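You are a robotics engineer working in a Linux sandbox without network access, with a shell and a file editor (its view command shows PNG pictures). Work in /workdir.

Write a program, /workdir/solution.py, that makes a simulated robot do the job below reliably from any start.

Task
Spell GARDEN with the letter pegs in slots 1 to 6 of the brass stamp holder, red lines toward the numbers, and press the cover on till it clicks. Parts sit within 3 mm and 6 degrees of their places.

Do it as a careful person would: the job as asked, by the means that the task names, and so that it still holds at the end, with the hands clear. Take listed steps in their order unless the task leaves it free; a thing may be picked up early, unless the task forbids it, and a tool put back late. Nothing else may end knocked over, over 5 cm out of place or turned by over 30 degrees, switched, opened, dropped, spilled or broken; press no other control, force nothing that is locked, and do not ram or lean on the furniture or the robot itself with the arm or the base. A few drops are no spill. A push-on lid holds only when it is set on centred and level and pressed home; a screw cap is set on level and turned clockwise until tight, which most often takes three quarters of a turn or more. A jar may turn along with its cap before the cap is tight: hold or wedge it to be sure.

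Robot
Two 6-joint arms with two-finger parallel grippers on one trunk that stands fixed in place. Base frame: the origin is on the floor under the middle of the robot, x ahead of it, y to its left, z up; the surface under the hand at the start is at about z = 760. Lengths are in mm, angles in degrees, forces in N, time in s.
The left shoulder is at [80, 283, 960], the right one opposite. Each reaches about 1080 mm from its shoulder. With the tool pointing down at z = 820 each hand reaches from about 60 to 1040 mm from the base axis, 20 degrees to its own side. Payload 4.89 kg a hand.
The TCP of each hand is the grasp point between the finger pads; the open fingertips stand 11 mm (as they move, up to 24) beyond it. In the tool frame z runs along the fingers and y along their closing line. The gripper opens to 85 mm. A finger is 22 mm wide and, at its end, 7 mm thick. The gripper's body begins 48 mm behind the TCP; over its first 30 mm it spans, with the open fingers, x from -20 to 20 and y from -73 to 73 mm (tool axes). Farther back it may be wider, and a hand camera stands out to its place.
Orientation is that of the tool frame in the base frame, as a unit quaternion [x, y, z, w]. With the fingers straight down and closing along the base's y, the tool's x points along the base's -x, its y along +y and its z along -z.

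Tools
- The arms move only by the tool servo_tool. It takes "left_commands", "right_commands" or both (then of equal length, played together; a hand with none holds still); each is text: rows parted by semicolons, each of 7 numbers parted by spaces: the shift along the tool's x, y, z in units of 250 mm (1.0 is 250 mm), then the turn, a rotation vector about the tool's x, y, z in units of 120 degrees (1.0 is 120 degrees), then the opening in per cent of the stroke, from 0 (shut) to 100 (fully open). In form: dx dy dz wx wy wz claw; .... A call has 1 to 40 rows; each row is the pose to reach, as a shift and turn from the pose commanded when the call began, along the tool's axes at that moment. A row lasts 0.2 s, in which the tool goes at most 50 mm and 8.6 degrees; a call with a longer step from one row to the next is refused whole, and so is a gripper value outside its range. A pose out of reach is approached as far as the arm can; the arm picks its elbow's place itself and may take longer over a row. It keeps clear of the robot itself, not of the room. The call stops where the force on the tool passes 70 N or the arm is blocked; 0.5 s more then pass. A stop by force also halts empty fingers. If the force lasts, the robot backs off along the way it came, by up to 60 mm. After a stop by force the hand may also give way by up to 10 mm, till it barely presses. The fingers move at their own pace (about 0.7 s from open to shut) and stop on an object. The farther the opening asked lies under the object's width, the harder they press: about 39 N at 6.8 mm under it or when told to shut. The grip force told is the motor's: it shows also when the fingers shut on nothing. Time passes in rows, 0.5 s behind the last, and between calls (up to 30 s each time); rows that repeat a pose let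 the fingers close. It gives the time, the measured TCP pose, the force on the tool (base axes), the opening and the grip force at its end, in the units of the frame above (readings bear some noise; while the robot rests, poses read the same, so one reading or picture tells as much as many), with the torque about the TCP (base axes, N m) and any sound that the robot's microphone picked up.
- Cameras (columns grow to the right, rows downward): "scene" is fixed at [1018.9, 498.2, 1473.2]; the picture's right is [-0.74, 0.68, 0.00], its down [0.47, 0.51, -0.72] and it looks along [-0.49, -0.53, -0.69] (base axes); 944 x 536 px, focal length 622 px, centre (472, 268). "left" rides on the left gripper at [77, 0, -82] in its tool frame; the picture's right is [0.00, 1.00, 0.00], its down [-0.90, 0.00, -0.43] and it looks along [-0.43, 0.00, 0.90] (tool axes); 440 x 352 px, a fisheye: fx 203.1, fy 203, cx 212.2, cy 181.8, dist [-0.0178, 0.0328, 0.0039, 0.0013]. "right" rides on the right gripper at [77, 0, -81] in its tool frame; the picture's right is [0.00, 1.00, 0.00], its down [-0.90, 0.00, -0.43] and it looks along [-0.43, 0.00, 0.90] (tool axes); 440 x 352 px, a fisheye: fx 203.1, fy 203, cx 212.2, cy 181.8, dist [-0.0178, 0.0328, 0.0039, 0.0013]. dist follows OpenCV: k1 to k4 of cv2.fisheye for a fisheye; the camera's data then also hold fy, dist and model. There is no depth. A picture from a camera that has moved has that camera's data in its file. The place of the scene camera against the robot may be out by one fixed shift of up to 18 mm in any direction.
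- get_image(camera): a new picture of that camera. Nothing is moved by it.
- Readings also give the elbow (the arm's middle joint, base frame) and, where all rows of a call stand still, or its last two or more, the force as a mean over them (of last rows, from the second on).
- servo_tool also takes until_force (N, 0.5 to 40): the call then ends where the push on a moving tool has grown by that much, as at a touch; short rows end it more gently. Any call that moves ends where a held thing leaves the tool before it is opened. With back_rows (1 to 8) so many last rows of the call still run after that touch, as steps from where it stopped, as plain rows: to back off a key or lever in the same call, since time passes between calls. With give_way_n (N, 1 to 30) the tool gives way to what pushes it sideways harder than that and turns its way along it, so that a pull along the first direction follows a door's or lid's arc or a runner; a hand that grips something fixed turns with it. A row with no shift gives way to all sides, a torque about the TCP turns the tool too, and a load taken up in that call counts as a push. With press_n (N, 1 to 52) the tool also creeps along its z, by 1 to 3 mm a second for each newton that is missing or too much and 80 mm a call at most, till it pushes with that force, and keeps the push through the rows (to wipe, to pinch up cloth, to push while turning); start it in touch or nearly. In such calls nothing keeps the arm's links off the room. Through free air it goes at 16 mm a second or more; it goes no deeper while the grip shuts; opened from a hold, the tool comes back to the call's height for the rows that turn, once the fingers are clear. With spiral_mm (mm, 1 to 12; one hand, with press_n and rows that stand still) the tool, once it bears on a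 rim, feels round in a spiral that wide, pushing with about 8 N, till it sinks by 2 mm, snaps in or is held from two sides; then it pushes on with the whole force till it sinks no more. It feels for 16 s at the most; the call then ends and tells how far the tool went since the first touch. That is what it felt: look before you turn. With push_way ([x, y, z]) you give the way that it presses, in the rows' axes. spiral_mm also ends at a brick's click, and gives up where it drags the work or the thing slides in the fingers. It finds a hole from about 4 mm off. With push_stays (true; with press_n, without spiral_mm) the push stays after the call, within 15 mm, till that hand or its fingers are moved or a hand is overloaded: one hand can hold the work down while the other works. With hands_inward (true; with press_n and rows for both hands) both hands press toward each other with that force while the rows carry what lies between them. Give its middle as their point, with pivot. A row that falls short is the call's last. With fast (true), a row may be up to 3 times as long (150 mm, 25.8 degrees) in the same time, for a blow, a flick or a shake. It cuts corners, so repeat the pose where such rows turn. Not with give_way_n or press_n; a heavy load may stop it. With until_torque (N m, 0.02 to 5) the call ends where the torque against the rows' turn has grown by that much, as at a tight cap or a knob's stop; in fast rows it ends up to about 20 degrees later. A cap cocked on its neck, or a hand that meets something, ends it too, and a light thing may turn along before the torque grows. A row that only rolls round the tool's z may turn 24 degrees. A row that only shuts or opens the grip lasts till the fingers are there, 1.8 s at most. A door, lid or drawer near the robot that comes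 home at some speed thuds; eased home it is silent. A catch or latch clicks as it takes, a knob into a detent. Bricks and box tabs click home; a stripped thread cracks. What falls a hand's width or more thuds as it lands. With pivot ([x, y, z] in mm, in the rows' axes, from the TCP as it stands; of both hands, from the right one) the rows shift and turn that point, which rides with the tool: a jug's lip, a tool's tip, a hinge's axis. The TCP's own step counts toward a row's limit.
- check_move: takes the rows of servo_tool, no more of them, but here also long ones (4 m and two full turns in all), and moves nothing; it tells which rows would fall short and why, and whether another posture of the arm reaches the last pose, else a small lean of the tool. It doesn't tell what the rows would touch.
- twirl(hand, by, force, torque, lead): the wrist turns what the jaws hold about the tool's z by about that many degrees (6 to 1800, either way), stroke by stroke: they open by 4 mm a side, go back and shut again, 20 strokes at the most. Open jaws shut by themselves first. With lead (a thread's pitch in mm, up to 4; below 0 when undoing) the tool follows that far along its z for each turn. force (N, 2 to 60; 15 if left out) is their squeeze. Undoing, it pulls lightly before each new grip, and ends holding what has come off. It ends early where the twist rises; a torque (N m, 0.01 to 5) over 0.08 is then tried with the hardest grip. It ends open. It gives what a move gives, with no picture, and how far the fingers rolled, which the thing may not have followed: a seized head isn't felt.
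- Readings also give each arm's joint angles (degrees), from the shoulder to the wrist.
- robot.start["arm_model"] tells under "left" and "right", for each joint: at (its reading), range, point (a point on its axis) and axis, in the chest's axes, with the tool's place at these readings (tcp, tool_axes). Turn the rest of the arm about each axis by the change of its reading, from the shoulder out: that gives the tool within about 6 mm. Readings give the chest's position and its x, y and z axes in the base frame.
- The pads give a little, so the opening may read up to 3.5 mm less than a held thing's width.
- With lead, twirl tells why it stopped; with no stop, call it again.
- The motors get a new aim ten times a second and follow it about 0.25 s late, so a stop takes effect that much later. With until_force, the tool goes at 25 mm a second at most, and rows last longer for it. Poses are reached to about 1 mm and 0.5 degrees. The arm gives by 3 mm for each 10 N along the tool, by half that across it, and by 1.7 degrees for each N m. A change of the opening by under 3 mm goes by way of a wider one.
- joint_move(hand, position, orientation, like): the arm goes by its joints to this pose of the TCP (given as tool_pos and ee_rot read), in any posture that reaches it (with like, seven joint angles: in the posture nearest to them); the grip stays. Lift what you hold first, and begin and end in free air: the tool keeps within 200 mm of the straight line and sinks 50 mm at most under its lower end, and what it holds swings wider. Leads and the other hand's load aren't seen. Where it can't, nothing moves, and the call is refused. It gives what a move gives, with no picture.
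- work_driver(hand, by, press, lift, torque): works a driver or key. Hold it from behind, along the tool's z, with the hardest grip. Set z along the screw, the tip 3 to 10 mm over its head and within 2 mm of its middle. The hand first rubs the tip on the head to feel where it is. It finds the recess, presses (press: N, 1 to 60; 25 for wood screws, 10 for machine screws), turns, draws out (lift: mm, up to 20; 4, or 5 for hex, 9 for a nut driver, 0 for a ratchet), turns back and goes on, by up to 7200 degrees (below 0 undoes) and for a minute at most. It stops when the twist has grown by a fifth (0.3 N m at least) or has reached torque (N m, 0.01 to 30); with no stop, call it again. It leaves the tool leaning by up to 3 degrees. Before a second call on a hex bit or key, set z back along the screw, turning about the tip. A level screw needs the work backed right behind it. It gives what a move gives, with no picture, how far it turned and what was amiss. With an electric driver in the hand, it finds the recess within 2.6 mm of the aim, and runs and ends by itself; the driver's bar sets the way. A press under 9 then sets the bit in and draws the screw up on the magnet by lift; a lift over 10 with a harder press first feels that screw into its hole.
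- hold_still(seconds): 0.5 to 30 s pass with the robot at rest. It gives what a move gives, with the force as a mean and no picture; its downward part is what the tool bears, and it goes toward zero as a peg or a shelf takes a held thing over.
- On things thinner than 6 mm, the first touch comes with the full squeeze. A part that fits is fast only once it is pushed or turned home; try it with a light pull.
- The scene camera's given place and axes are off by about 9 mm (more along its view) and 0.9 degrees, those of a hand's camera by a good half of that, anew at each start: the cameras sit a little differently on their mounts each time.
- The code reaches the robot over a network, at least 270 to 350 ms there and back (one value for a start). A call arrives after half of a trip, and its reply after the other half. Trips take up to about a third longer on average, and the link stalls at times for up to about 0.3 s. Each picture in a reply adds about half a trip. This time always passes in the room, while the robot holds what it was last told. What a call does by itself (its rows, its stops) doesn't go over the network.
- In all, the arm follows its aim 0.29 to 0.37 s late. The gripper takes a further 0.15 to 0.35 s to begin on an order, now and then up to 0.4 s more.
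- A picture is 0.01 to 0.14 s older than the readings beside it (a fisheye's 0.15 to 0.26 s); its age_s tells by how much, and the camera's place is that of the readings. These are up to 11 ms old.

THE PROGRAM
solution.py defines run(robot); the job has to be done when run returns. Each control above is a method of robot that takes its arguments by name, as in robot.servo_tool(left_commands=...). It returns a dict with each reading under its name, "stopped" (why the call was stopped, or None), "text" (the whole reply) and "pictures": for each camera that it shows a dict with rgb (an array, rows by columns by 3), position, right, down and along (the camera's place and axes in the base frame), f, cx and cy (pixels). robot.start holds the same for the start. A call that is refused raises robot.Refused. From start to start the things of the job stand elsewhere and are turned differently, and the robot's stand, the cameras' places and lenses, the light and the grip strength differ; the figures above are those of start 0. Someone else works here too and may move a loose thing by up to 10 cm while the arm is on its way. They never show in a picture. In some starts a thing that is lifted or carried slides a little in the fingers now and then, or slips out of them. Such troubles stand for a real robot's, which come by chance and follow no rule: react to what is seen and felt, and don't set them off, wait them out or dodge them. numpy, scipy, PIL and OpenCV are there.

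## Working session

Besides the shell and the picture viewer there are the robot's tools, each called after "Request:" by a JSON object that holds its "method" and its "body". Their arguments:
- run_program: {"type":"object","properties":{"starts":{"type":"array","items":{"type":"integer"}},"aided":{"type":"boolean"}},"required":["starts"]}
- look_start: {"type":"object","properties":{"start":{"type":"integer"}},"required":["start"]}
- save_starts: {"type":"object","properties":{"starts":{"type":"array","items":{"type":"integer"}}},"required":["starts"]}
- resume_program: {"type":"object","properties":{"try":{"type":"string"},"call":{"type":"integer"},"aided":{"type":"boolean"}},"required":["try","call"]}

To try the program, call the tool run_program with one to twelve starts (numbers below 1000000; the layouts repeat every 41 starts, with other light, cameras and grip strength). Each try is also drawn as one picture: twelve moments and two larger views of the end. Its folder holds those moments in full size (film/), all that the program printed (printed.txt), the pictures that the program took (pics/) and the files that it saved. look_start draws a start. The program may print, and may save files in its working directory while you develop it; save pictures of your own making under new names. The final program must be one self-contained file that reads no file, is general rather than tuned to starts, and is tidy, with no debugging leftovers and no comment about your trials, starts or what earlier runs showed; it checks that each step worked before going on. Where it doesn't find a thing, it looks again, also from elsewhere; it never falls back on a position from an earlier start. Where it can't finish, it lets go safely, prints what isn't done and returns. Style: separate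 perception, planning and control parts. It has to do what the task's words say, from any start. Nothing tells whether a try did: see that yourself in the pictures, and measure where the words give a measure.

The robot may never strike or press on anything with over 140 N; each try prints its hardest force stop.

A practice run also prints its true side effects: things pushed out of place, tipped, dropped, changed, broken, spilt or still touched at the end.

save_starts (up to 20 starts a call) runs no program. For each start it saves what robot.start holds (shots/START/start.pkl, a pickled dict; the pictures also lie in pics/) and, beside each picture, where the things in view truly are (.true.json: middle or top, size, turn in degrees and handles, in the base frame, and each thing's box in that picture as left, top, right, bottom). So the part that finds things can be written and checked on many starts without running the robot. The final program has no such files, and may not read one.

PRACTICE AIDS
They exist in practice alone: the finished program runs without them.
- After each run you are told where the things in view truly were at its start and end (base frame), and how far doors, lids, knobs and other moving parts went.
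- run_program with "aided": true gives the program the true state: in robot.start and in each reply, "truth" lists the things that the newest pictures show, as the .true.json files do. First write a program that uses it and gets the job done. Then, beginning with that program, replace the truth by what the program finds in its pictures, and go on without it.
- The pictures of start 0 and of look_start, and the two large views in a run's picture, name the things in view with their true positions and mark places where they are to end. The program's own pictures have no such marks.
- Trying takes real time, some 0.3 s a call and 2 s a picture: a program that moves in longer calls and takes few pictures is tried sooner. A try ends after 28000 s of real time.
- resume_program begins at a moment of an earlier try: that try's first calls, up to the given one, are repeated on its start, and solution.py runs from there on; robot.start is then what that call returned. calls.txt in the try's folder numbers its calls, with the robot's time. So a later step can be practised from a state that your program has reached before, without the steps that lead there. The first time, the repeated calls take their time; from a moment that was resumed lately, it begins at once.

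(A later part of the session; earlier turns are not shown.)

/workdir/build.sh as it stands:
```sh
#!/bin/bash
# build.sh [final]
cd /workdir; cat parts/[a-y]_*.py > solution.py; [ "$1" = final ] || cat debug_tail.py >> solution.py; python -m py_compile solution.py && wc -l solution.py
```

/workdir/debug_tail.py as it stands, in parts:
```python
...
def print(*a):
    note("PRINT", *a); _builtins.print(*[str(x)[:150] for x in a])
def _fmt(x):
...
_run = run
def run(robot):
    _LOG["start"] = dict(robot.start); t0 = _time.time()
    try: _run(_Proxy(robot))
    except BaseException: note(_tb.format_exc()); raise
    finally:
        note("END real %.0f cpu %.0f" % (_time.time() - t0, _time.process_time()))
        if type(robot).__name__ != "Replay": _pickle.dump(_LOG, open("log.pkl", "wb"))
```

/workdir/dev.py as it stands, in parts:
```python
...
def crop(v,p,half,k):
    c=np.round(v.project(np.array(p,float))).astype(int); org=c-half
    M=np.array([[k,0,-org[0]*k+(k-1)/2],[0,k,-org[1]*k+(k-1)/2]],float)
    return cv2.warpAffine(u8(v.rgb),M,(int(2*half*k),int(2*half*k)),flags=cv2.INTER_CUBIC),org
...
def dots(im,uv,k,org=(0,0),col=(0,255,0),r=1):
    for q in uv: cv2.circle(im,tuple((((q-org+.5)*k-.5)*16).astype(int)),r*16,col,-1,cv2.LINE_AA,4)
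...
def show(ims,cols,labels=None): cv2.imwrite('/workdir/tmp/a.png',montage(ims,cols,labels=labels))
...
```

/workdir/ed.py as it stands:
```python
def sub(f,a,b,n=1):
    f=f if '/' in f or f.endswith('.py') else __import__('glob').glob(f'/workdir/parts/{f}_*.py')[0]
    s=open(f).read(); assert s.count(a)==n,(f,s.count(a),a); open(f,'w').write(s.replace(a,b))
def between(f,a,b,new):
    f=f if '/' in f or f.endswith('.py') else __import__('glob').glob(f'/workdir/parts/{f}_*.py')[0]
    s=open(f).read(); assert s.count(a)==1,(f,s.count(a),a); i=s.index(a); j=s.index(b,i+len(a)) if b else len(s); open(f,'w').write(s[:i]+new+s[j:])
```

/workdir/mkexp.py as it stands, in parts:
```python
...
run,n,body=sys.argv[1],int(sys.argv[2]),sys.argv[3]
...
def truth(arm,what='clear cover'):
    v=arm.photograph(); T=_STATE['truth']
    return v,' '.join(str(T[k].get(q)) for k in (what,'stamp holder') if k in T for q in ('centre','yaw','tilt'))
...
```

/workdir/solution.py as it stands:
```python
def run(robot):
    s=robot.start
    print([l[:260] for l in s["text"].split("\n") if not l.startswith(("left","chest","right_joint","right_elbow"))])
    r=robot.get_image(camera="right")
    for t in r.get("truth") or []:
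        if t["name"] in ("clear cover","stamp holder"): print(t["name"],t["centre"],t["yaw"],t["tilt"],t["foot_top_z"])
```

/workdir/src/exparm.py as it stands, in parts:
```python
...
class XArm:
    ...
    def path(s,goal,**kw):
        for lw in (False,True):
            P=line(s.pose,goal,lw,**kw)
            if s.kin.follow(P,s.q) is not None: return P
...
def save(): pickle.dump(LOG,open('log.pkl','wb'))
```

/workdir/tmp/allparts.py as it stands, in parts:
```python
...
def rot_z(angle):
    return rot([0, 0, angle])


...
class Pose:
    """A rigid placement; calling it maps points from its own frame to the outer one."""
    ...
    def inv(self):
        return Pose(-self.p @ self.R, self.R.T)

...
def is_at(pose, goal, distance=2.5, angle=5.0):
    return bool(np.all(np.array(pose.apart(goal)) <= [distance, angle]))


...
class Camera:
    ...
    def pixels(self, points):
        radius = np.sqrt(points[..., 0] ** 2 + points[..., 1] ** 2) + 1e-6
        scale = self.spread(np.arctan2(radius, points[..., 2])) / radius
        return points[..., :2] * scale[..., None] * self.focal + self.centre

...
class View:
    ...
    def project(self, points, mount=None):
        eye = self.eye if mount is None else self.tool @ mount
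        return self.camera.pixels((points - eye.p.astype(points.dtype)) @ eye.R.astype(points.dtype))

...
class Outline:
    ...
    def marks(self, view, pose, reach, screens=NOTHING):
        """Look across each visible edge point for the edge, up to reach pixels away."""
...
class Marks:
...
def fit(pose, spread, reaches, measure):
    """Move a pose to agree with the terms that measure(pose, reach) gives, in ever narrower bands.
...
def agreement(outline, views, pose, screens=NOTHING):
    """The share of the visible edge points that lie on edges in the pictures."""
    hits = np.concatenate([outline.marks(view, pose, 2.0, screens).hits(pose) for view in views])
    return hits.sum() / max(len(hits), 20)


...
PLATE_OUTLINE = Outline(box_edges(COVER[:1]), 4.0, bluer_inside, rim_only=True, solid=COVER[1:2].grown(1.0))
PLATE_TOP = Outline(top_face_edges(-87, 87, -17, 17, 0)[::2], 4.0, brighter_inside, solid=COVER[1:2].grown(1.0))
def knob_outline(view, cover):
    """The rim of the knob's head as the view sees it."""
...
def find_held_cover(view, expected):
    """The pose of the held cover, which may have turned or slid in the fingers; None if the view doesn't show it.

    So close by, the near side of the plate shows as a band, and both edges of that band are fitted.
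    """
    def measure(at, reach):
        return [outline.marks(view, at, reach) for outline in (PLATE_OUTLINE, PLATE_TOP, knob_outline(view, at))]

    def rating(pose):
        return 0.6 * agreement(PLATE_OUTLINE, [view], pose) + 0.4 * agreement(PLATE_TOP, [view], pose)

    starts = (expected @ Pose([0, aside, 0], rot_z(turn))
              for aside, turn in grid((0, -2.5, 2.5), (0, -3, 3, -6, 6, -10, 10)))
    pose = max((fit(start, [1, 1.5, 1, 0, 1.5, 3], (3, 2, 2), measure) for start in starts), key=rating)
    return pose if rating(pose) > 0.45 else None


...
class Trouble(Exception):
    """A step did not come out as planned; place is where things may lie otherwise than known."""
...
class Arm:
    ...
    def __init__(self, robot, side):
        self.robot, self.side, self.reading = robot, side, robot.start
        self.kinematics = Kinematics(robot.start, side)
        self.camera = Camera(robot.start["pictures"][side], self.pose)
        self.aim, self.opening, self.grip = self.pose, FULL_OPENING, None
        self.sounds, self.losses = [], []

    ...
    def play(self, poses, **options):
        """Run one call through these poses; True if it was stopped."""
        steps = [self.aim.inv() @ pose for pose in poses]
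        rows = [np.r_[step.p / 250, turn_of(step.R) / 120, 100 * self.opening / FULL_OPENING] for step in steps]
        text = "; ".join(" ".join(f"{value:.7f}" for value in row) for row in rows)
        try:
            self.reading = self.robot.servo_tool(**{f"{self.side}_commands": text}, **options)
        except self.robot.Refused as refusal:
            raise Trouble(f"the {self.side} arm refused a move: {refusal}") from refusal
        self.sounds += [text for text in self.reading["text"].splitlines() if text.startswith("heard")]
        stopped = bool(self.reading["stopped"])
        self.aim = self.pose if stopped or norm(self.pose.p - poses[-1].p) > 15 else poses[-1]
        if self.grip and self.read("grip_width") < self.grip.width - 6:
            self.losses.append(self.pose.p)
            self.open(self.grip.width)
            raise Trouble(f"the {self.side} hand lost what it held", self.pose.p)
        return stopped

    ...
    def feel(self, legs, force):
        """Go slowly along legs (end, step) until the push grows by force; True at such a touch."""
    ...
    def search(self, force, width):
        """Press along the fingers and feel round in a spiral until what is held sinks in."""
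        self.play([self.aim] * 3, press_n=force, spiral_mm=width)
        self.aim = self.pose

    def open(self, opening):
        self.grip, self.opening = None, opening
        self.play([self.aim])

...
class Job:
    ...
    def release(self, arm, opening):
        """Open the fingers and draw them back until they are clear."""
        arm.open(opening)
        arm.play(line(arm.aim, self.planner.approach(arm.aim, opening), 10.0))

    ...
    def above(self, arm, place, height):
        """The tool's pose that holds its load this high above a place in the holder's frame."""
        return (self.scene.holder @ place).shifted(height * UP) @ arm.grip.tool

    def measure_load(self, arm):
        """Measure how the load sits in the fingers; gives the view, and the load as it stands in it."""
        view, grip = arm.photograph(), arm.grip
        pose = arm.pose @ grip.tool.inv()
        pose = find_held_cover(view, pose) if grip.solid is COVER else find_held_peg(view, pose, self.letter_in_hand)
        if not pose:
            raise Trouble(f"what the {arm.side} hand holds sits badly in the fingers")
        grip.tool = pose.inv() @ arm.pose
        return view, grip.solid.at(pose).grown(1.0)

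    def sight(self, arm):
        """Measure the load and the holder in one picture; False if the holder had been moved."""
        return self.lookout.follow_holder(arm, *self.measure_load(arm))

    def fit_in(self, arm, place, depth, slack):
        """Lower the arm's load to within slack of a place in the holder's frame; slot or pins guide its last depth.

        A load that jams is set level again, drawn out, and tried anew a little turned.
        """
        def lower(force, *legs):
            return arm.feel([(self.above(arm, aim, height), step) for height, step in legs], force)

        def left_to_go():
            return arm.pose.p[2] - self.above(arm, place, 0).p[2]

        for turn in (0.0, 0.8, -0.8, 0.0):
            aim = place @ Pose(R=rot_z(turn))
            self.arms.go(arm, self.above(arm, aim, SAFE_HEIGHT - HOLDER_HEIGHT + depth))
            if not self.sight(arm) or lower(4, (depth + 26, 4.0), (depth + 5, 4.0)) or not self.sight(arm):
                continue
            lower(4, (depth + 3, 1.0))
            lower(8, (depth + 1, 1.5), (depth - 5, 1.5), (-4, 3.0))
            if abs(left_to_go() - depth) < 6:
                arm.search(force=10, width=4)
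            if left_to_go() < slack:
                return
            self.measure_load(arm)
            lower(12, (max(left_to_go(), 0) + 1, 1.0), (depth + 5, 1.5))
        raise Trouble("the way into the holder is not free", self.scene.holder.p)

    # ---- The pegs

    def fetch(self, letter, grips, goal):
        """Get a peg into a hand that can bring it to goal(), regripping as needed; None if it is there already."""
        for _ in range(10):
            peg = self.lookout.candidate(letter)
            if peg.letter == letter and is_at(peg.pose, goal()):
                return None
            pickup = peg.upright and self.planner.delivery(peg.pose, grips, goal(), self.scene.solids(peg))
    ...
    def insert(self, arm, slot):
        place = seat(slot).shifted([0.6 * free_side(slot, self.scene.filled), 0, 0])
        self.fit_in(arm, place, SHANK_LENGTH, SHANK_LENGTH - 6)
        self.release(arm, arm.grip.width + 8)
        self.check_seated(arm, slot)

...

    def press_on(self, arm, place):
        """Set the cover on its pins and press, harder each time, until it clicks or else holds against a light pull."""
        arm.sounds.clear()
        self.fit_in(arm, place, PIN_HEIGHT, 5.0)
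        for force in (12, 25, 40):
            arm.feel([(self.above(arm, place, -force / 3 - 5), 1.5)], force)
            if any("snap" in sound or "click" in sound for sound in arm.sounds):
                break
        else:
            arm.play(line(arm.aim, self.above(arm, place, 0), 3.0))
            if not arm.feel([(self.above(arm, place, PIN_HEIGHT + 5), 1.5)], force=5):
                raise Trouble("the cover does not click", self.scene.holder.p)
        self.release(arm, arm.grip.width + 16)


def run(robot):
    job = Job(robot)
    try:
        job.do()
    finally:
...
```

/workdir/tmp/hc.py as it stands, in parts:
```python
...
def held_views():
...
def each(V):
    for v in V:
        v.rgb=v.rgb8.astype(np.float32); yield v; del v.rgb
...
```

```bash
cd /workdir && cat > tmp/c6.py <<'E'
import sys; sys.path.insert(0,'tmp')
from hc import *
V=[v for v in held_views() if (v.run,v.n) in (('037_start1028',73),('037_start1028',74),('031_start118',59),('017_start51',70),('030_start78',77),('030_start78',78),('013_start36',58),('013_start36',59))]
TOP=PLATE_TOP
ims=[];labs=[]
for v in each(V):
    exp=v.tool@v.grip.inv(); print(v.run,v.n,'true',v.truth['centre'],v.truth['yaw'],v.truth['tilt'],'exp',exp.p,'%.1f'%exp.yaw,exp.R[:,2])
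    res=[]
    for dy in (0,-2.5,2.5):
      for turn in (0,-3,3,-6,6):
        pose=fit(exp@Pose([0,dy,0],rot_z(turn)),[1,1.5,1,0,1.5,3],(3,2,2),lambda at,reach:[o.marks(v,at,reach) for o in [PLATE_OUTLINE,TOP,knob_outline(v,at)]])
        res.append((agreement(PLATE_OUTLINE,[v],pose),agreement(TOP,[v],pose),agreement(knob_outline(v,pose),[v],pose),dy,turn,pose))
    res.sort(key=lambda e:-e[0]-0.7*e[1])
    for r in res[:2]+res[-2:]: print('   %.2f %.2f %.2f'%r[:3],r[3:5],r[5].p,'%.1f'%r[5].yaw)
    pose=res[0][5]
    im,org=crop(v,pose.p,140,3); im=im[300:520].copy(); org=org+[0,100]
    for o,c in ((PLATE_OUTLINE,(0,255,0)),(TOP,(255,255,0))):
        m=o.marks(v,pose,2.0); dots(im,v.project(pose(m.points)),3,org,(255,0,0)); dots(im,m.pixels[m.weight>0],3,org,c)
    ims.append(im); labs.append(f'{v.run} {v.n}')
show(ims,2,labs)
E
time PYTHONPATH=.:$PYTHONPATH python tmp/c6.py
```

```text
013_start36 58 true [632.0, 35.0, 862.0] 81.0 0 exp [632.26  35.08 860.44] 80.9 [0. 0. 1.]
   0.92 0.49 0.05 (2.5, -6) [632.11  34.22 860.38] 80.3
   0.93 0.46 0.20 (0, 3) [632.5   35.35 860.5 ] 81.1
   0.50 0.43 0.05 (-2.5, 3) [633.74  35.7  860.4 ] 82.7
   0.37 0.21 0.20 (0, -6) [632.99  35.82 860.3 ] 79.5
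013_start36 59 true [634.0, 35.0, 822.0] 81.0 0 exp [634.49  34.57 820.23] 81.0 [0. 0. 1.]
   0.97 0.78 0.15 (0, 6) [634.15  34.89 819.81] 81.5
   0.94 0.78 0.20 (0, 0) [633.97  33.95 819.79] 80.9
   0.84 0.62 0.15 (-2.5, -6) [634.33  33.24 819.86] 80.0
   0.47 0.29 0.15 (0, -6) [633.99  33.61 819.92] 79.4
017_start51 70 true [669.0, -64.0, 861.0] -77.0 1 exp [669.8  -63.48 858.62] 102.1 [ 0. -0.  1.]
   0.70 0.30 0.40 (0, 0) [669.45 -64.48 858.77] 102.5
   0.71 0.27 0.40 (2.5, 0) [669.32 -64.57 858.95] 102.4
   0.33 0.11 0.40 (2.5, 6) [669.12 -64.36 858.9 ] 105.9
   0.25 0.10 0.20 (2.5, -6) [667.7  -63.23 858.87] 95.3
030_start78 77 true [689.0, 84.0, 862.0] 44.0 0 exp [689.3   84.03 859.86] 44.4 [-0.  0.  1.]
   0.70 0.42 0.40 (-2.5, -3) [690.42  83.47 859.66] 43.1
   0.67 0.47 0.40 (-2.5, 0) [690.4   83.48 859.73] 43.2
   0.26 0.16 0.20 (2.5, -6) [688.82  87.38 860.64] 39.6
   0.26 0.16 0.25 (0, -6) [688.51  84.99 860.91] 40.2
030_start78 78 true [688.0, 84.0, 826.0] 46.0 0 exp [689.37  83.16 823.71] 44.2 [-0.  0.  1.]
   0.94 0.73 0.35 (2.5, 3) [688.08  83.87 824.13] 45.7
   0.92 0.73 0.35 (0, -3) [688.44  84.26 824.17] 45.4
   0.37 0.22 0.20 (-2.5, -6) [688.73  81.25 824.13] 42.5
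   0.36 0.16 0.15 (2.5, -6) [686.28  84.03 824.14] 41.8
031_start118 59 true [631.0, 30.0, 860.0] 80.0 0 exp [630.53  30.21 858.39] 80.5 [ 0. -0.  1.]
   0.70 0.13 0.35 (2.5, 0) [630.15  30.5  858.08] 80.4
   0.70 0.11 0.30 (0, 0) [630.36  30.65 858.12] 80.5
   0.25 0.09 0.05 (-2.5, -6) [632.81  29.51 858.46] 73.9
   0.29 0.02 0.20 (0, -6) [631.14  30.07 858.44] 75.3
037_start1028 73 true [632.0, 54.0, 861.0] -79.0 0 exp [632.4   54.63 859.48] -79.6 [-0.  0.  1.]
   0.58 0.18 0.45 (0, 0) [632.14  54.77 860.07] -79.3
   0.52 0.25 0.50 (0, 3) [632.46  54.69 859.93] -79.1
   0.22 0.06 0.30 (-2.5, -6) [630.14  55.9  860.53] -86.8
   0.14 0.15 0.45 (-2.5, 6) [629.79  54.44 862.44] -73.8
037_start1028 74 true [632.0, 55.0, 825.0] -80.0 0 exp [632.1   55.23 824.28] -79.5 [ 0. -0.  1.]
   0.71 0.25 0.20 (0, 0) [632.31  55.25 822.75] -79.5
   0.56 0.43 0.35 (2.5, 0) [632.74  55.24 822.79] -79.6
   0.25 0.29 0.45 (0, -6) [630.09  55.29 826.39] -82.7
   0.29 0.13 0.25 (0, 6) [632.41  54.76 823.3 ] -74.6
real	0m5.384s
user	0m5.189s
sys	0m0.316s
```

View /workdir/tmp/a.png

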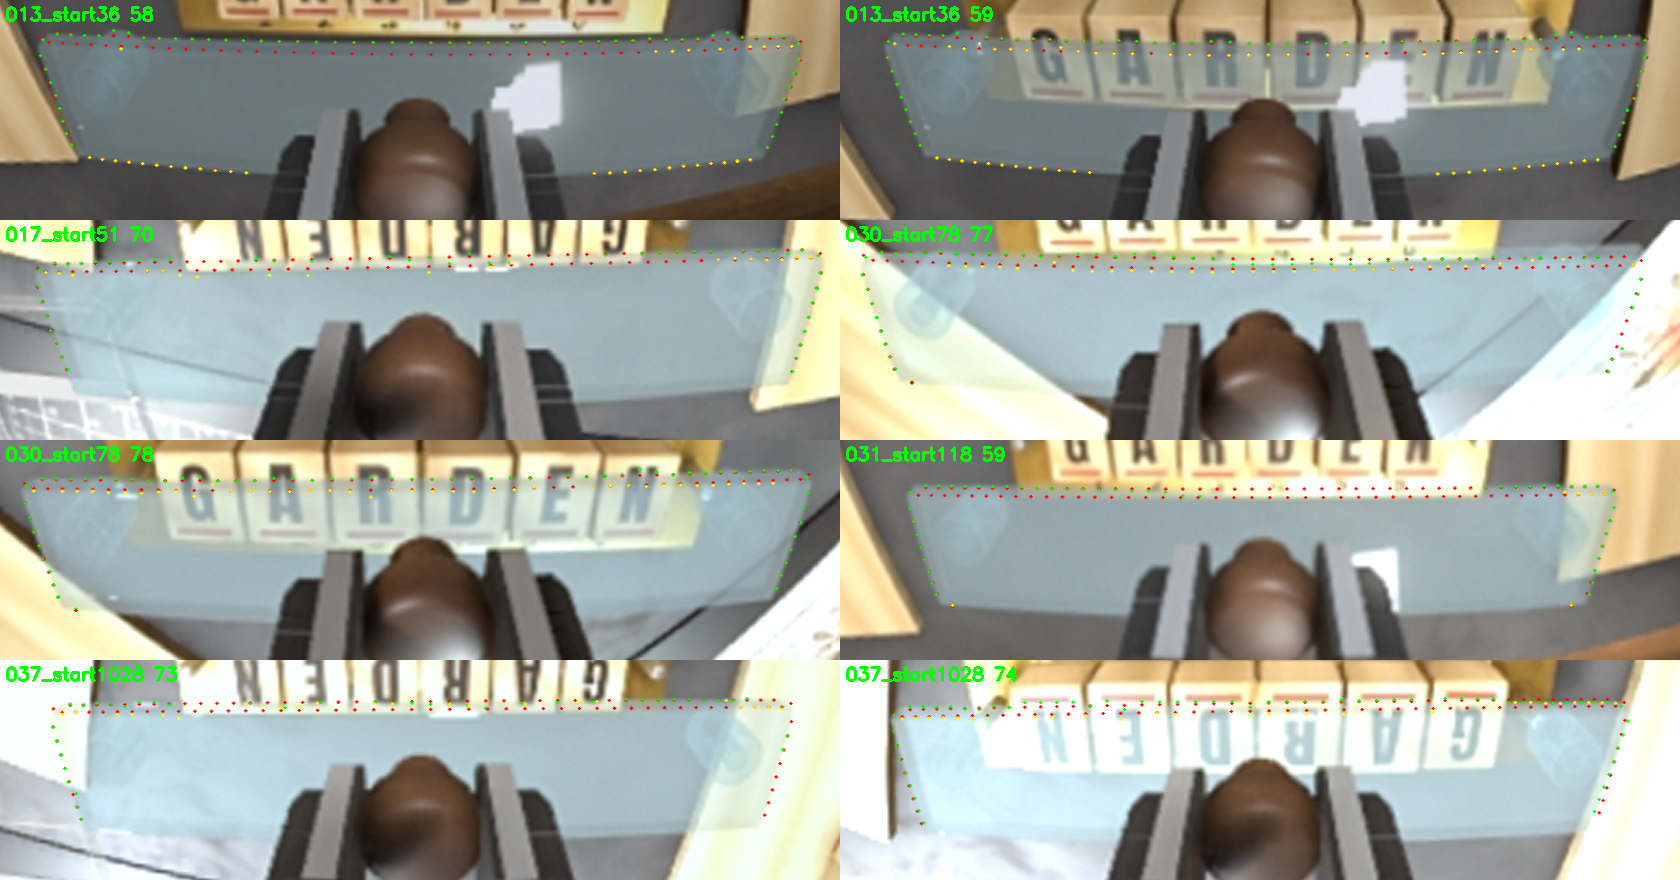

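```bash
cd /workdir && python - <<'E'
from ed import *
sub('d','rating(pose) > 0.45','rating(pose) > 0.37')
between('h','    def fit_in(','    # ---- The pegs','''    def fit_in(self, arm, place, depth, is_home):
        """Lower the arm's load to a place in the holder's frame until is_home(); slot or pins guide its last depth.

        A load that jams is set level again, drawn out, and tried anew a little turned.
        """
        def lower(force, *legs):
            return arm.feel([(self.above(arm, aim, height), step) for height, step in legs], force)

        for turn in (0.0, 0.8, -0.8, 0.0):
            aim = place @ Pose(R=rot_z(turn))
            self.arms.go(arm, self.above(arm, aim, SAFE_HEIGHT - HOLDER_HEIGHT + depth))
            if not self.sight(arm) or lower(4, (depth + 26, 4.0), (depth + 5, 4.0)) or not self.sight(arm):
                continue
            lower(4, (depth + 3, 1.0))
            lower(8, (depth + 1, 1.5), (depth - 5, 1.5), (-4, 3.0))
            if abs(self.left_to_go(arm, place) - depth) < 6:
                arm.search(force=10, width=4)
            if is_home():
                return
            self.measure_load(arm)
            lower(12, (max(self.left_to_go(arm, place), 0) + 1, 1.0), (depth + 5, 1.5))
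        raise Trouble("the way into the holder is not free", self.scene.holder.p)

''')
sub('h','''    def measure_load(self, arm):''','''    def left_to_go(self, arm, place):
        return arm.pose.p[2] - self.above(arm, place, 0).p[2]

    def measure_load(self, arm):''')
sub('h','self.fit_in(arm, place, SHANK_LENGTH, SHANK_LENGTH - 6)','self.fit_in(arm, place, SHANK_LENGTH, lambda: self.left_to_go(arm, place) < SHANK_LENGTH - 6)')
between('h','    def press_on(','def run(robot)','''    def press_on(self, arm, place):
        arm.clicked = False
        self.fit_in(arm, place, PIN_HEIGHT, lambda: self.press_home(arm, place))
        self.release(arm, arm.grip.width + 16)

    def press_home(self, arm, place):
        """Press the cover, harder each time, until it has clicked; False if it lies askew or stays silent."""
        for force in (12, 25, 40):
            if not arm.clicked:
                self.measure_load(arm)
                if not is_at(arm.pose @ arm.grip.tool.inv(), self.scene.holder @ place, 5, 2.5):
                    return False
            arm.feel([(self.above(arm, place, -force / 3 - 5), 1.5)], force)
            if arm.clicked:
                return True
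        return False


''')
sub('g','self.sounds, self.losses = [], []','self.clicked, self.losses = False, []')
sub('g','''        self.sounds += [text for text in self.reading["text"].splitlines() if text.startswith("heard")]
''','''        sounds = [text for text in self.reading["text"].splitlines() if text.startswith("heard")]
        self.clicked |= any("snap" in sound or "click" in sound for sound in sounds)
''')
E
grep -n "sounds" parts/*.py debug_tail.py tmp/b*.py; grep -n "def is_at" -A5 parts/*.py; grep -n "def apart" -A6 parts/a*.py; grep -h "heard" runs/03[012]*/notes.txt | grep -o "heard: [^']*" | sort | uniq -c
cat > tmp/b6.py <<'E'
def body(job,arm):
    sc=job.scene
    cover=sc.holder.inv()@arm.pose@arm.grip.tool.inv()
    place=Pose(PLATE_HEIGHT*UP,rot_z(180*(abs(cover.yaw)>90)))
    print('before',truth(arm)[1])
    home=job.press_home(arm,place)
    print('home',home,_fmt(arm.pose@arm.grip.tool.inv()))
    job.measure_load(arm)
    left=job.left_to_go(arm,place)
    hit=arm.feel([(job.above(arm,place,left+1),1.0),(job.above(arm,place,PIN_HEIGHT+5),1.5)],12)
    print('left',left,'hit',hit,truth(arm)[1])
    job.press_on(arm,place)
    print('after',arm.clicked,truth(arm)[1])
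E
python mkexp.py 037_start1026 56 tmp/b6.py
```

```text
parts/g_control.py:41:        sounds = [text for text in self.reading["text"].splitlines() if text.startswith("heard")]
parts/g_control.py:42:        self.clicked |= any("snap" in sound or "click" in sound for sound in sounds)
tmp/b3.py:18:        print((x,y,t),' '.join(out),_STATE['truth']['stamp holder']['centre'],arm.sounds)
tmp/b3.py:19:        if arm.sounds: break
tmp/b4.py:11:    print('after',arm.sounds,truth(arm)[1])
parts/a_geometry.py:95:def is_at(pose, goal, distance=2.5, angle=5.0):
parts/a_geometry.py-96-    return bool(np.all(np.array(pose.apart(goal)) <= [distance, angle]))
parts/a_geometry.py-97-
parts/a_geometry.py-98-
parts/a_geometry.py-99-class Boxes:
parts/a_geometry.py-100-    """A solid made of oriented boxes."""
86:    def apart(self, other):
87-        """Distance and angle to another pose."""
88-        return norm(self.p - other.p), norm(turn_of(self.R @ other.R.T))
89-
90-    @property
91-    def yaw(self):
92-        return heading(self.R[:, 0])
     36 heard: snap
2075 solution.py
```

Request:
{"method": "resume_program", "body": {"try": "036_start1026", "call": 165, "aided": true}}

```text
start 1026: the program crashed; ended at 432 s after 16 calls; force stops 0; side effects: wd cover is still touched; picture: runs/039_start1026/film.png
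truly, at the start (base frame, mm): stamp holder middle [626.0, 8.0, 777.0], turned 173.0 degrees; letter g peg middle [587.0, 297.0, 786.0], turned 111.0 degrees; letter a peg middle [548.0, 264.0, 786.0], turned -88.0 degrees; letter r peg middle [537.0, -250.0, 786.0], turned -9.0 degrees; letter d peg middle [551.0, 146.0, 786.0], turned 0.0 degrees; letter e peg middle [677.0, 303.0, 786.0], turned 103.0 degrees; letter n peg middle [725.0, -266.0, 786.0], turned -143.0 degrees; clear cover middle [597.0, -353.0, 789.0], turned 156.0 degrees; letter b peg middle [575.0, -240.0, 786.0], turned 93.0 degrees; second letter board middle [630.0, -240.0, 764.0], turned -90.0 degrees; letter t peg middle [621.0, 234.0, 786.0], turned -1.0 degrees; first letter board middle [628.0, 203.0, 764.0], turned -85.0 degrees; letter s peg middle [686.0, 205.0, 786.0], turned 180.0 degrees; square acrylic block middle [802.0, -172.0, 770.0], turned -77.0 degrees; long lettering stamp middle [802.0, -172.0, 764.0], turned 103.0 degrees; ink pad lid middle [864.0, -278.0, 766.0], turned -4.0 degrees
truly, at the end (base frame, mm): stamp holder middle [612.0, 34.0, 777.0], turned 174.0 degrees; letter g peg middle [666.0, 25.0, 779.0], turned 174.0 degrees; letter a peg middle [645.0, 27.0, 779.0], turned 174.0 degrees; letter r peg middle [623.0, 29.0, 779.0], turned 174.0 degrees; letter d peg middle [601.0, 31.0, 779.0], turned 174.0 degrees; letter e peg middle [579.0, 34.0, 779.0], turned 174.0 degrees; letter n peg middle [557.0, 36.0, 779.0], turned 174.0 degrees; clear cover middle [614.0, 42.0, 829.0], turned 164.0 degrees; first letter board middle [628.0, 203.0, 764.0], turned -85.0 degrees; letter s peg middle [686.0, 205.0, 786.0], turned 180.0 degrees; letter t peg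 middle [621.0, 234.0, 786.0], turned -1.0 degrees; pink ledger card middle [866.0, 33.0, 763.0], turned -82.0 degrees; letter b peg middle [575.0, -240.0, 786.0], turned 93.0 degrees; second letter board middle [630.0, -240.0, 764.0], turned -90.0 degrees; square acrylic block middle [802.0, -172.0, 770.0], turned -77.0 degrees; long lettering stamp middle [802.0, -172.0, 764.0], turned 103.0 degrees
before [626.0, 5.0, 814.0] 175.0 5 [628.0, 7.0, 777.0] 174.0 0
home False <[624.71   5.11 812.72] yaw 175.6 z[-0.11  0.01  0.99]>
left 8.722897311062866 hit False [628.0, 6.0, 824.0] 174.0 3 [629.0, 8.0, 784.0] 173.0 4
Traceback (most recent call last):
  File "solution.py", line 2071, in run
    try: _run(_Proxy(robot))
         ~~~~^^^^^^^^^^^^^^^
  File "solution.py", line 2089, in _exp
    body(job,arm)
    ~~~~^^^^^^^^^
  File "solution.py", line 2105, in body
    job.press_on(arm,place)
    ~~~~~~~~~~~~^^^^^^^^^^^
  File "solution.py", line 2020, in g
    try: r = f(*a, **k)
             ~^^^^^^^^^
  File "solution.py", line 1972, in press_on
    self.fit_in(arm, place, PIN_HEIGHT, lambda: self.press_home(arm, place))
    ~~~~~~~~~~~^^^^^^^^^^^^^^^^^^^^^^^^^^^^^^^^^^^^^^^^^^^^^^^^^^^^^^^^^^^^^
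  File "solution.py", line 2020, in g
    try: r = f(*a, **k)
             ~^^^^^^^^^
  File "solution.py", line 1853, in fit_in
    if not self.sight(arm) or lower(4, (depth + 26, 4.0), (depth + 5, 4.0)) or not self.sight(arm):
                                                                                   ~~~~~~~~~~^^^^^
  File "solution.py", line 1840, in sight
    return self.lookout.follow_holder(arm, *self.measure_load(arm))
                                            ~~~~~~~~~~~~~~~~~^^^^^
  File "solution.py", line 1834, in measure_load
    raise Trouble(f"what the {arm.side} hand holds sits badly in the fingers")
<run_path>.Trouble: what the right hand holds sits badly in the fingers
```

```bash
cd /workdir && grep -v "letter . peg" runs/039_start1026/notes.txt | cut -c1-250 | head -60; echo; grep -v "letter . peg" runs/028_start69/notes.txt | cut -c1-250 | head -30;  grep -v "letter . peg" runs/027_start74/notes.txt | cut -c1-250 | head -20
```

```text
 404.7  view0 right _exp/body/truth [623.3   4.4 842.4]
 404.7  PRINT before [626.0, 5.0, 814.0] 175.0 5 [628.0, 7.0, 777.0] 174.0 0
 404.7  view1 right body/press_home/measure_load [623.3   4.4 842.4]
 404.7  < find_held_cover <[624.71   5.11 812.72] yaw 175.6 z[-0.11  0.01  0.99]> cpu 0.5
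 404.7  PRINT home False <[624.71   5.11 812.72] yaw 175.6 z[-0.11  0.01  0.99]>
 404.7  view2 right _exp/body/measure_load [623.3   4.4 842.4]
 404.7  < find_held_cover <[624.88   4.89 812.53] yaw 175.3 z[-0.1   0.01  0.99]> cpu 0.5
 410.9      TRUE stamp holder [629.0, 8.0, 784.0] yaw 173.0 tilt 4 [760.0, 808.0]
 410.9      TRUE clear cover [628.0, 6.0, 824.0] yaw 174.0 tilt 3 [795.0, 853.0]
 410.9    . right 12 {'until_force': 12} [628.3   4.9 852. ] err [ 0.73  0.18 -1.68] F [2.0, -0.4, -6.6] M [-0.06, -0.25, -0.02] w 24.2 35.7 []
 410.9  view3 right _exp/body/truth [628.3   4.9 852. ]
 410.9  PRINT left 8.722897311062866 hit False [628.0, 6.0, 824.0] 174.0 3 [629.0, 8.0, 784.0] 173.0 4
 410.9  > press_on [right <[ 0.  0. 24.] yaw 0.0 z[0. 0. 1.]>]
 410.9   > fit_in [right <[ 0.  0. 24.] yaw 0.0 z[0. 0. 1.]> 15.00]
 414.1        TRUE stamp holder [625.0, -1.0, 813.0] yaw 167.0 tilt 9 [783.0, 844.0]
 414.1        TRUE clear cover [628.0, 5.0, 860.0] yaw 174.0 tilt 2 [831.0, 888.0]
 414.1        TRUE stamp holder [624.0, -4.0, 812.0] yaw 164.0 tilt 9 [781.0, 844.0]
 414.1    view4 right fit_in/sight/measure_load [627.9   4.7 888.1]
 414.1    < find_held_cover <[627.15   5.29 858.35] yaw 174.5 z[-0.05  0.    1.  ]> cpu 0.5
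 414.1    < track_holder None cpu 0.0
 414.1    > find_holder [right]
 419.1         TRUE stamp holder [635.0, -9.0, 834.0] yaw -126.0 tilt 27 [777.0, 891.0]
 419.1         TRUE clear cover [617.0, 10.0, 901.0] yaw -97.0 tilt 17 [870.0, 933.0]
 419.1         TRUE stamp holder [635.0, -13.0, 831.0] yaw -129.0 tilt 30 [771.0, 891.0]
 419.1         TRUE clear cover [616.0, 11.0, 901.0] yaw -98.0 tilt 19 [870.0, 933.0]
 419.1     view5 right find_holder/overviews/look [622.    9.4 929.1]
 419.1      < letters_seated {0: np.float64(-0.47151268285028364), 1: np.float64(0.0350052414001846), 2: np.float64(0.11702791232199321), 3: np.float64(-0.13803893579913215), 4: np.float64(-0.08710177652970669), 5: np.float64(-0.15914154241392955)} c
 419.1      < letters_seated {0: np.float64(-0.3154284836691567), 1: np.float64(-0.0358395519135476), 2: np.float64(0.04380611070192468), 3: np.float64(0.15991664791193094), 4: np.float64(-0.17635517141881987), 5: np.float64(-0.5994436152704765)} cpu
 419.1     < find_holder None cpu 0.3
 422.0         TRUE stamp holder [612.0, 34.0, 777.0] yaw 174.0 tilt 0 [760.0, 795.0]
 422.0         TRUE clear cover [632.0, 122.0, 903.0] yaw -102.0 tilt 36 [863.0, 944.0]
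 422.0       . right 5 {} [641.8 121.5 929.1] err [-0.26  1.49 -0.21] F [0.2, 0.2, -0.5] M [0.01, -0.01, -0.01] w 23.6 35.5 ['heard: thud']
 422.0     view6 right find_holder/overviews/look [641.8 121.5 929.1]
 422.0      < letters_seated {0: np.float64(0.969166567881258), 1: np.float64(0.9567394255544844), 2: np.float64(0.9754860680046696), 3: np.float64(0.9704472808113659), 4: np.float64(0.9720339118467777), 5: np.float64(0.9786010004272137)} cpu 0.0
 422.0      < letters_seated {0: np.float64(0.35840602808236705), 1: np.float64(0.3502544646404838), 2: np.float64(0.3072938889001852), 3: np.float64(0.3132341625194461), 4: np.float64(0.4116865587546875), 5: np.float64(0.4462365910878337)} cpu 0.0
 422.0     < find_holder <[611.71  30.64 779.81] yaw 173.6 z[0. 0. 1.]> cpu 0.3
 426.9        TRUE clear cover [614.0, 39.0, 863.0] yaw 163.0 tilt 36 [816.0, 911.0]
 426.9    view7 right fit_in/sight/measure_load [614.8  29.1 889. ]
 426.9    < find_held_cover <[611.63  27.97 858.25] yaw 174.0 z[-0.  0.  1.]> cpu 0.5
 426.9    < track_holder <[612.07  30.66 779.81] yaw 173.9 z[0. 0. 1.]> cpu 0.1
 431.2        TRUE clear cover [614.0, 42.0, 829.0] yaw 164.0 tilt 36 [781.0, 877.0]
 431.2      . right 10 {'until_force': 4} [615.2  31.6 854.6] err [-0.1  -0.22  0.04] F [0.6, -0.8, -0.7] M [0.0, 0.03, 0.01] w 23.6 35.8 []
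 431.2    view8 right fit_in/sight/measure_load [615.2  31.6 854.6]
 431.2    < find_held_cover None cpu 0.5
 431.2  Traceback (most recent call last):
  File "solution.py", line 2071, in run
    try: _run(_Proxy(robot))
         ~~~~^^^^^^^^^^^^^^^
  File "solution.py", line 2089, in _exp
    body(job,arm)
    ~~~~^^^^^^^^^
  File "solution.py", line 2105, in body
    job.press_on(arm,place)
    ~~~~~~~~~~~~^^^^^^^^^^^
  File "solution.py", line 2020, in g
    try: r = f(*a, **k)
             ~^^^^^^^^^
  File "solution.py", line 1972, in press_on
    self.fit_in(arm, place, PIN_HEIGHT, lambda: self.press_home(arm, place))
    ~~~~~~~~~~~^^^^^^^^^^^^^^^^^^^^^^^^^^^^^^^^^^^^^^^^^^^^^^^^^^^^^^^^^^^^^

 425.2  view0 right _exp/body/truth [706.  -44.1 843.8]
 425.2  PRINT before [703.0, -43.0, 814.0] -144.0 4 [701.0, -42.0, 777.0] -143.0 0
 425.2  view1 right _exp/body/measure_load [706.  -44.1 843.8]
 425.2  < find_held_cover <[702.82 -43.79 813.4 ] yaw 36.7 z[0.05 0.03 1.  ]> cpu 0.2
 429.3      TRUE clear cover [702.0, -43.0, 826.0] yaw -144.0 tilt 1 [799.0, 852.0]
 429.3    . right 10 {'until_force': 12} [703.1 -45.4 855.4] err [-1.28 -0.05  0.33] F [-0.9, 0.1, -1.0] M [0.02, 0.0, 0.0] w 24.1 31.5 []
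 429.3  view2 right _exp/body/truth [703.1 -45.4 855.4]
 429.3  PRINT left 8.734566525175865 hit False [702.0, -43.0, 826.0] -144.0 1 [701.0, -42.0, 777.0] -143.0 0
 429.3  > press_on [right <[ 0.  0. 24.] yaw 180.0 z[0. 0. 1.]>]
 429.3   > fit_in [right <[ 0.  0. 24.] yaw 180.0 z[0. 0. 1.]> 15.00 5.00]
 431.9        TRUE clear cover [702.0, -43.0, 862.0] yaw -144.0 tilt 1 [835.0, 888.0]
 431.9    view3 right fit_in/sight/measure_load [703.3 -45.6 891.1]
 431.9    < find_held_cover <[702.16 -44.64 860.57] yaw 36.8 z[0. 0. 1.]> cpu 0.2
 431.9    < track_holder <[701.96 -44.74 780.58] yaw -142.8 z[0. 0. 1.]> cpu 0.0
 435.5        TRUE clear cover [702.0, -44.0, 827.0] yaw -143.0 tilt 1 [801.0, 852.0]
 435.5      . right 10 {'until_force': 4} [702.9 -46.3 856.1] err [-0.12 -0.52  0.99] F [0.3, 0.9, -1.0] M [0.04, -0.01, 0.0] w 24.1 31.2 []
 435.5    view4 right fit_in/sight/measure_load [702.9 -46.3 856.1]
 435.5    < find_held_cover <[702.3  -44.68 825.72] yaw 37.1 z[-0.    0.01  1.  ]> cpu 0.2
 435.5    < track_holder <[702.2  -44.73 780.58] yaw -142.8 z[0. 0. 1.]> cpu 0.0
 437.6        TRUE clear cover [702.0, -45.0, 823.0] yaw -143.0 tilt 1 [798.0, 849.0]
 437.6      . right 3 {'until_force': 4} [703.1 -46.7 852.9] err [ 0.27 -0.11 -0.04] F [0.3, 0.9, -0.6] M [-0.01, -0.02, 0.01] w 24.1 32.0 []
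 440.8        TRUE clear cover [702.0, -45.0, 805.0] yaw -143.0 tilt 0 [780.0, 830.0]
 440.8      . right 11 {'until_force': 8} [703.3 -47.2 834.5] err [ 0.47 -0.61  3.56] F [-0.2, -3.0, 7.8] M [0.01, 0.18, -0.07] w 24.1 31.5 ['heard: snap']
 442.8     . right 4 {'until_force': 12} [703.3 -47.3 834.5] err [ 0.47 -0.71  8.56] F [-0.5, 0.2, 1.9] M [-0.08, 0.05, -0.12] w 24.1 31.9 ['stopped in row 4 (right hand): the force on the tool changed by as much as was asked; the commanded pose now 
 444.3     . right 1 {} [703.2 -46.2 834.8] err [0.37 0.39 0.3 ] F [0.1, -0.1, 0.3] M [-0.02, -0.01, -0.02] w 40.4 0.1 []
 445.8  view5 right _exp/body/truth [702.  -47.5 859.3]
 445.8  PRINT after ['heard: snap'] [702.0, -45.0, 805.0] -143.0 0 [700.0, -43.0, 777.0] -143.0 0
 445.8  END real 20 cpu 1
 574.6  view0 right _exp/body/truth [652.4  85.9 844.5]
 574.6  PRINT before [654.0, 84.0, 814.0] 148.0 4 [653.0, 79.0, 777.0] -33.0 0
 574.6  view1 right _exp/body/measure_load [652.4  85.9 844.5]
 574.6  < find_held_cover <[653.12  84.48 812.68] yaw 148.6 z[-0.07  0.04  1.  ]> cpu 0.1
 579.2      TRUE clear cover [656.0, 81.0, 826.0] yaw 147.0 tilt 2 [798.0, 854.0]
 579.2    . right 13 {'until_force': 12} [656.3  81.1 855.5] err [ 0.42 -0.71 -0.  ] F [0.4, -0.2, -0.4] M [-0.01, -0.03, 0.05] w 24.6 19.8 []
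 579.2  view2 right _exp/body/truth [656.3  81.1 855.5]
 579.2  PRINT left 8.996477939821375 hit False [656.0, 81.0, 826.0] 147.0 2 [654.0, 78.0, 777.0] -33.0 0
 579.2  > press_on [right <[ 0.  0. 24.] yaw 180.0 z[0. 0. 1.]>]
 579.2   > fit_in [right <[ 0.  0. 24.] yaw 180.0 z[0. 0. 1.]> 15.00 5.00]
 581.8        TRUE clear cover [657.0, 82.0, 861.0] yaw 147.0 tilt 2 [833.0, 889.0]
 581.8    view3 right fit_in/sight/measure_load [656.9  81.7 891.1]
 581.8    < find_held_cover <[655.78  81.2  859.89] yaw 146.7 z[-0.03  0.02  1.  ]> cpu 0.1
 581.8    < track_holder <[655.61  80.91 779.68] yaw -33.0 z[0. 0. 1.]> cpu 0.0
 585.3        TRUE clear cover [657.0, 81.0, 825.0] yaw 148.0 tilt 0 [799.0, 850.0]
 585.3      . right 10 {'until_force': 4} [657.8  80.8 854.4] err [ 0.1   0.02 -0.45] F [-0.2, 0.5, -0.9] M [-0.03, 0.01, 0.02] w 24.6 19.2 []
 585.3    view4 right fit_in/sight/measure_load [657.8  80.8 854.4]
 585.3    < find_held_cover <[655.66  80.55 823.09] yaw 147.2 z[-0.  0.  1.]> cpu 0.1
 585.3    < track_holder <[655.88  80.67 779.68] yaw -32.9 z[0. 0. 1.]> cpu 0.0
 587.3        TRUE clear cover [657.0, 81.0, 823.0] yaw 148.0 tilt 0 [797.0, 848.0]
```

```bash
cd /workdir && ls runs/039_start1026/pics | tail -20; python - <<'E'
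from PIL import Image
import glob
fs=sorted(glob.glob('runs/039_start1026/pics/*_right.png'))[-6:]
W=Image.new('RGB',(1680,3*420))
for i,f in enumerate(fs): W.paste(Image.open(f).crop((72,110,352,250)).resize((840,420),Image.BICUBIC),(840*(i%2),420*(i//2)))
W.save('tmp/a.png')
E
```

```text
203_right.json
203_right.png
204_right.json
204_right.png
205_right.json
205_right.png
207_right.json
207_right.png
210_right.json
210_right.png
212_right.json
212_right.png
214_right.json
214_right.png
216_right.json
216_right.png
218_right.json
218_right.png
```

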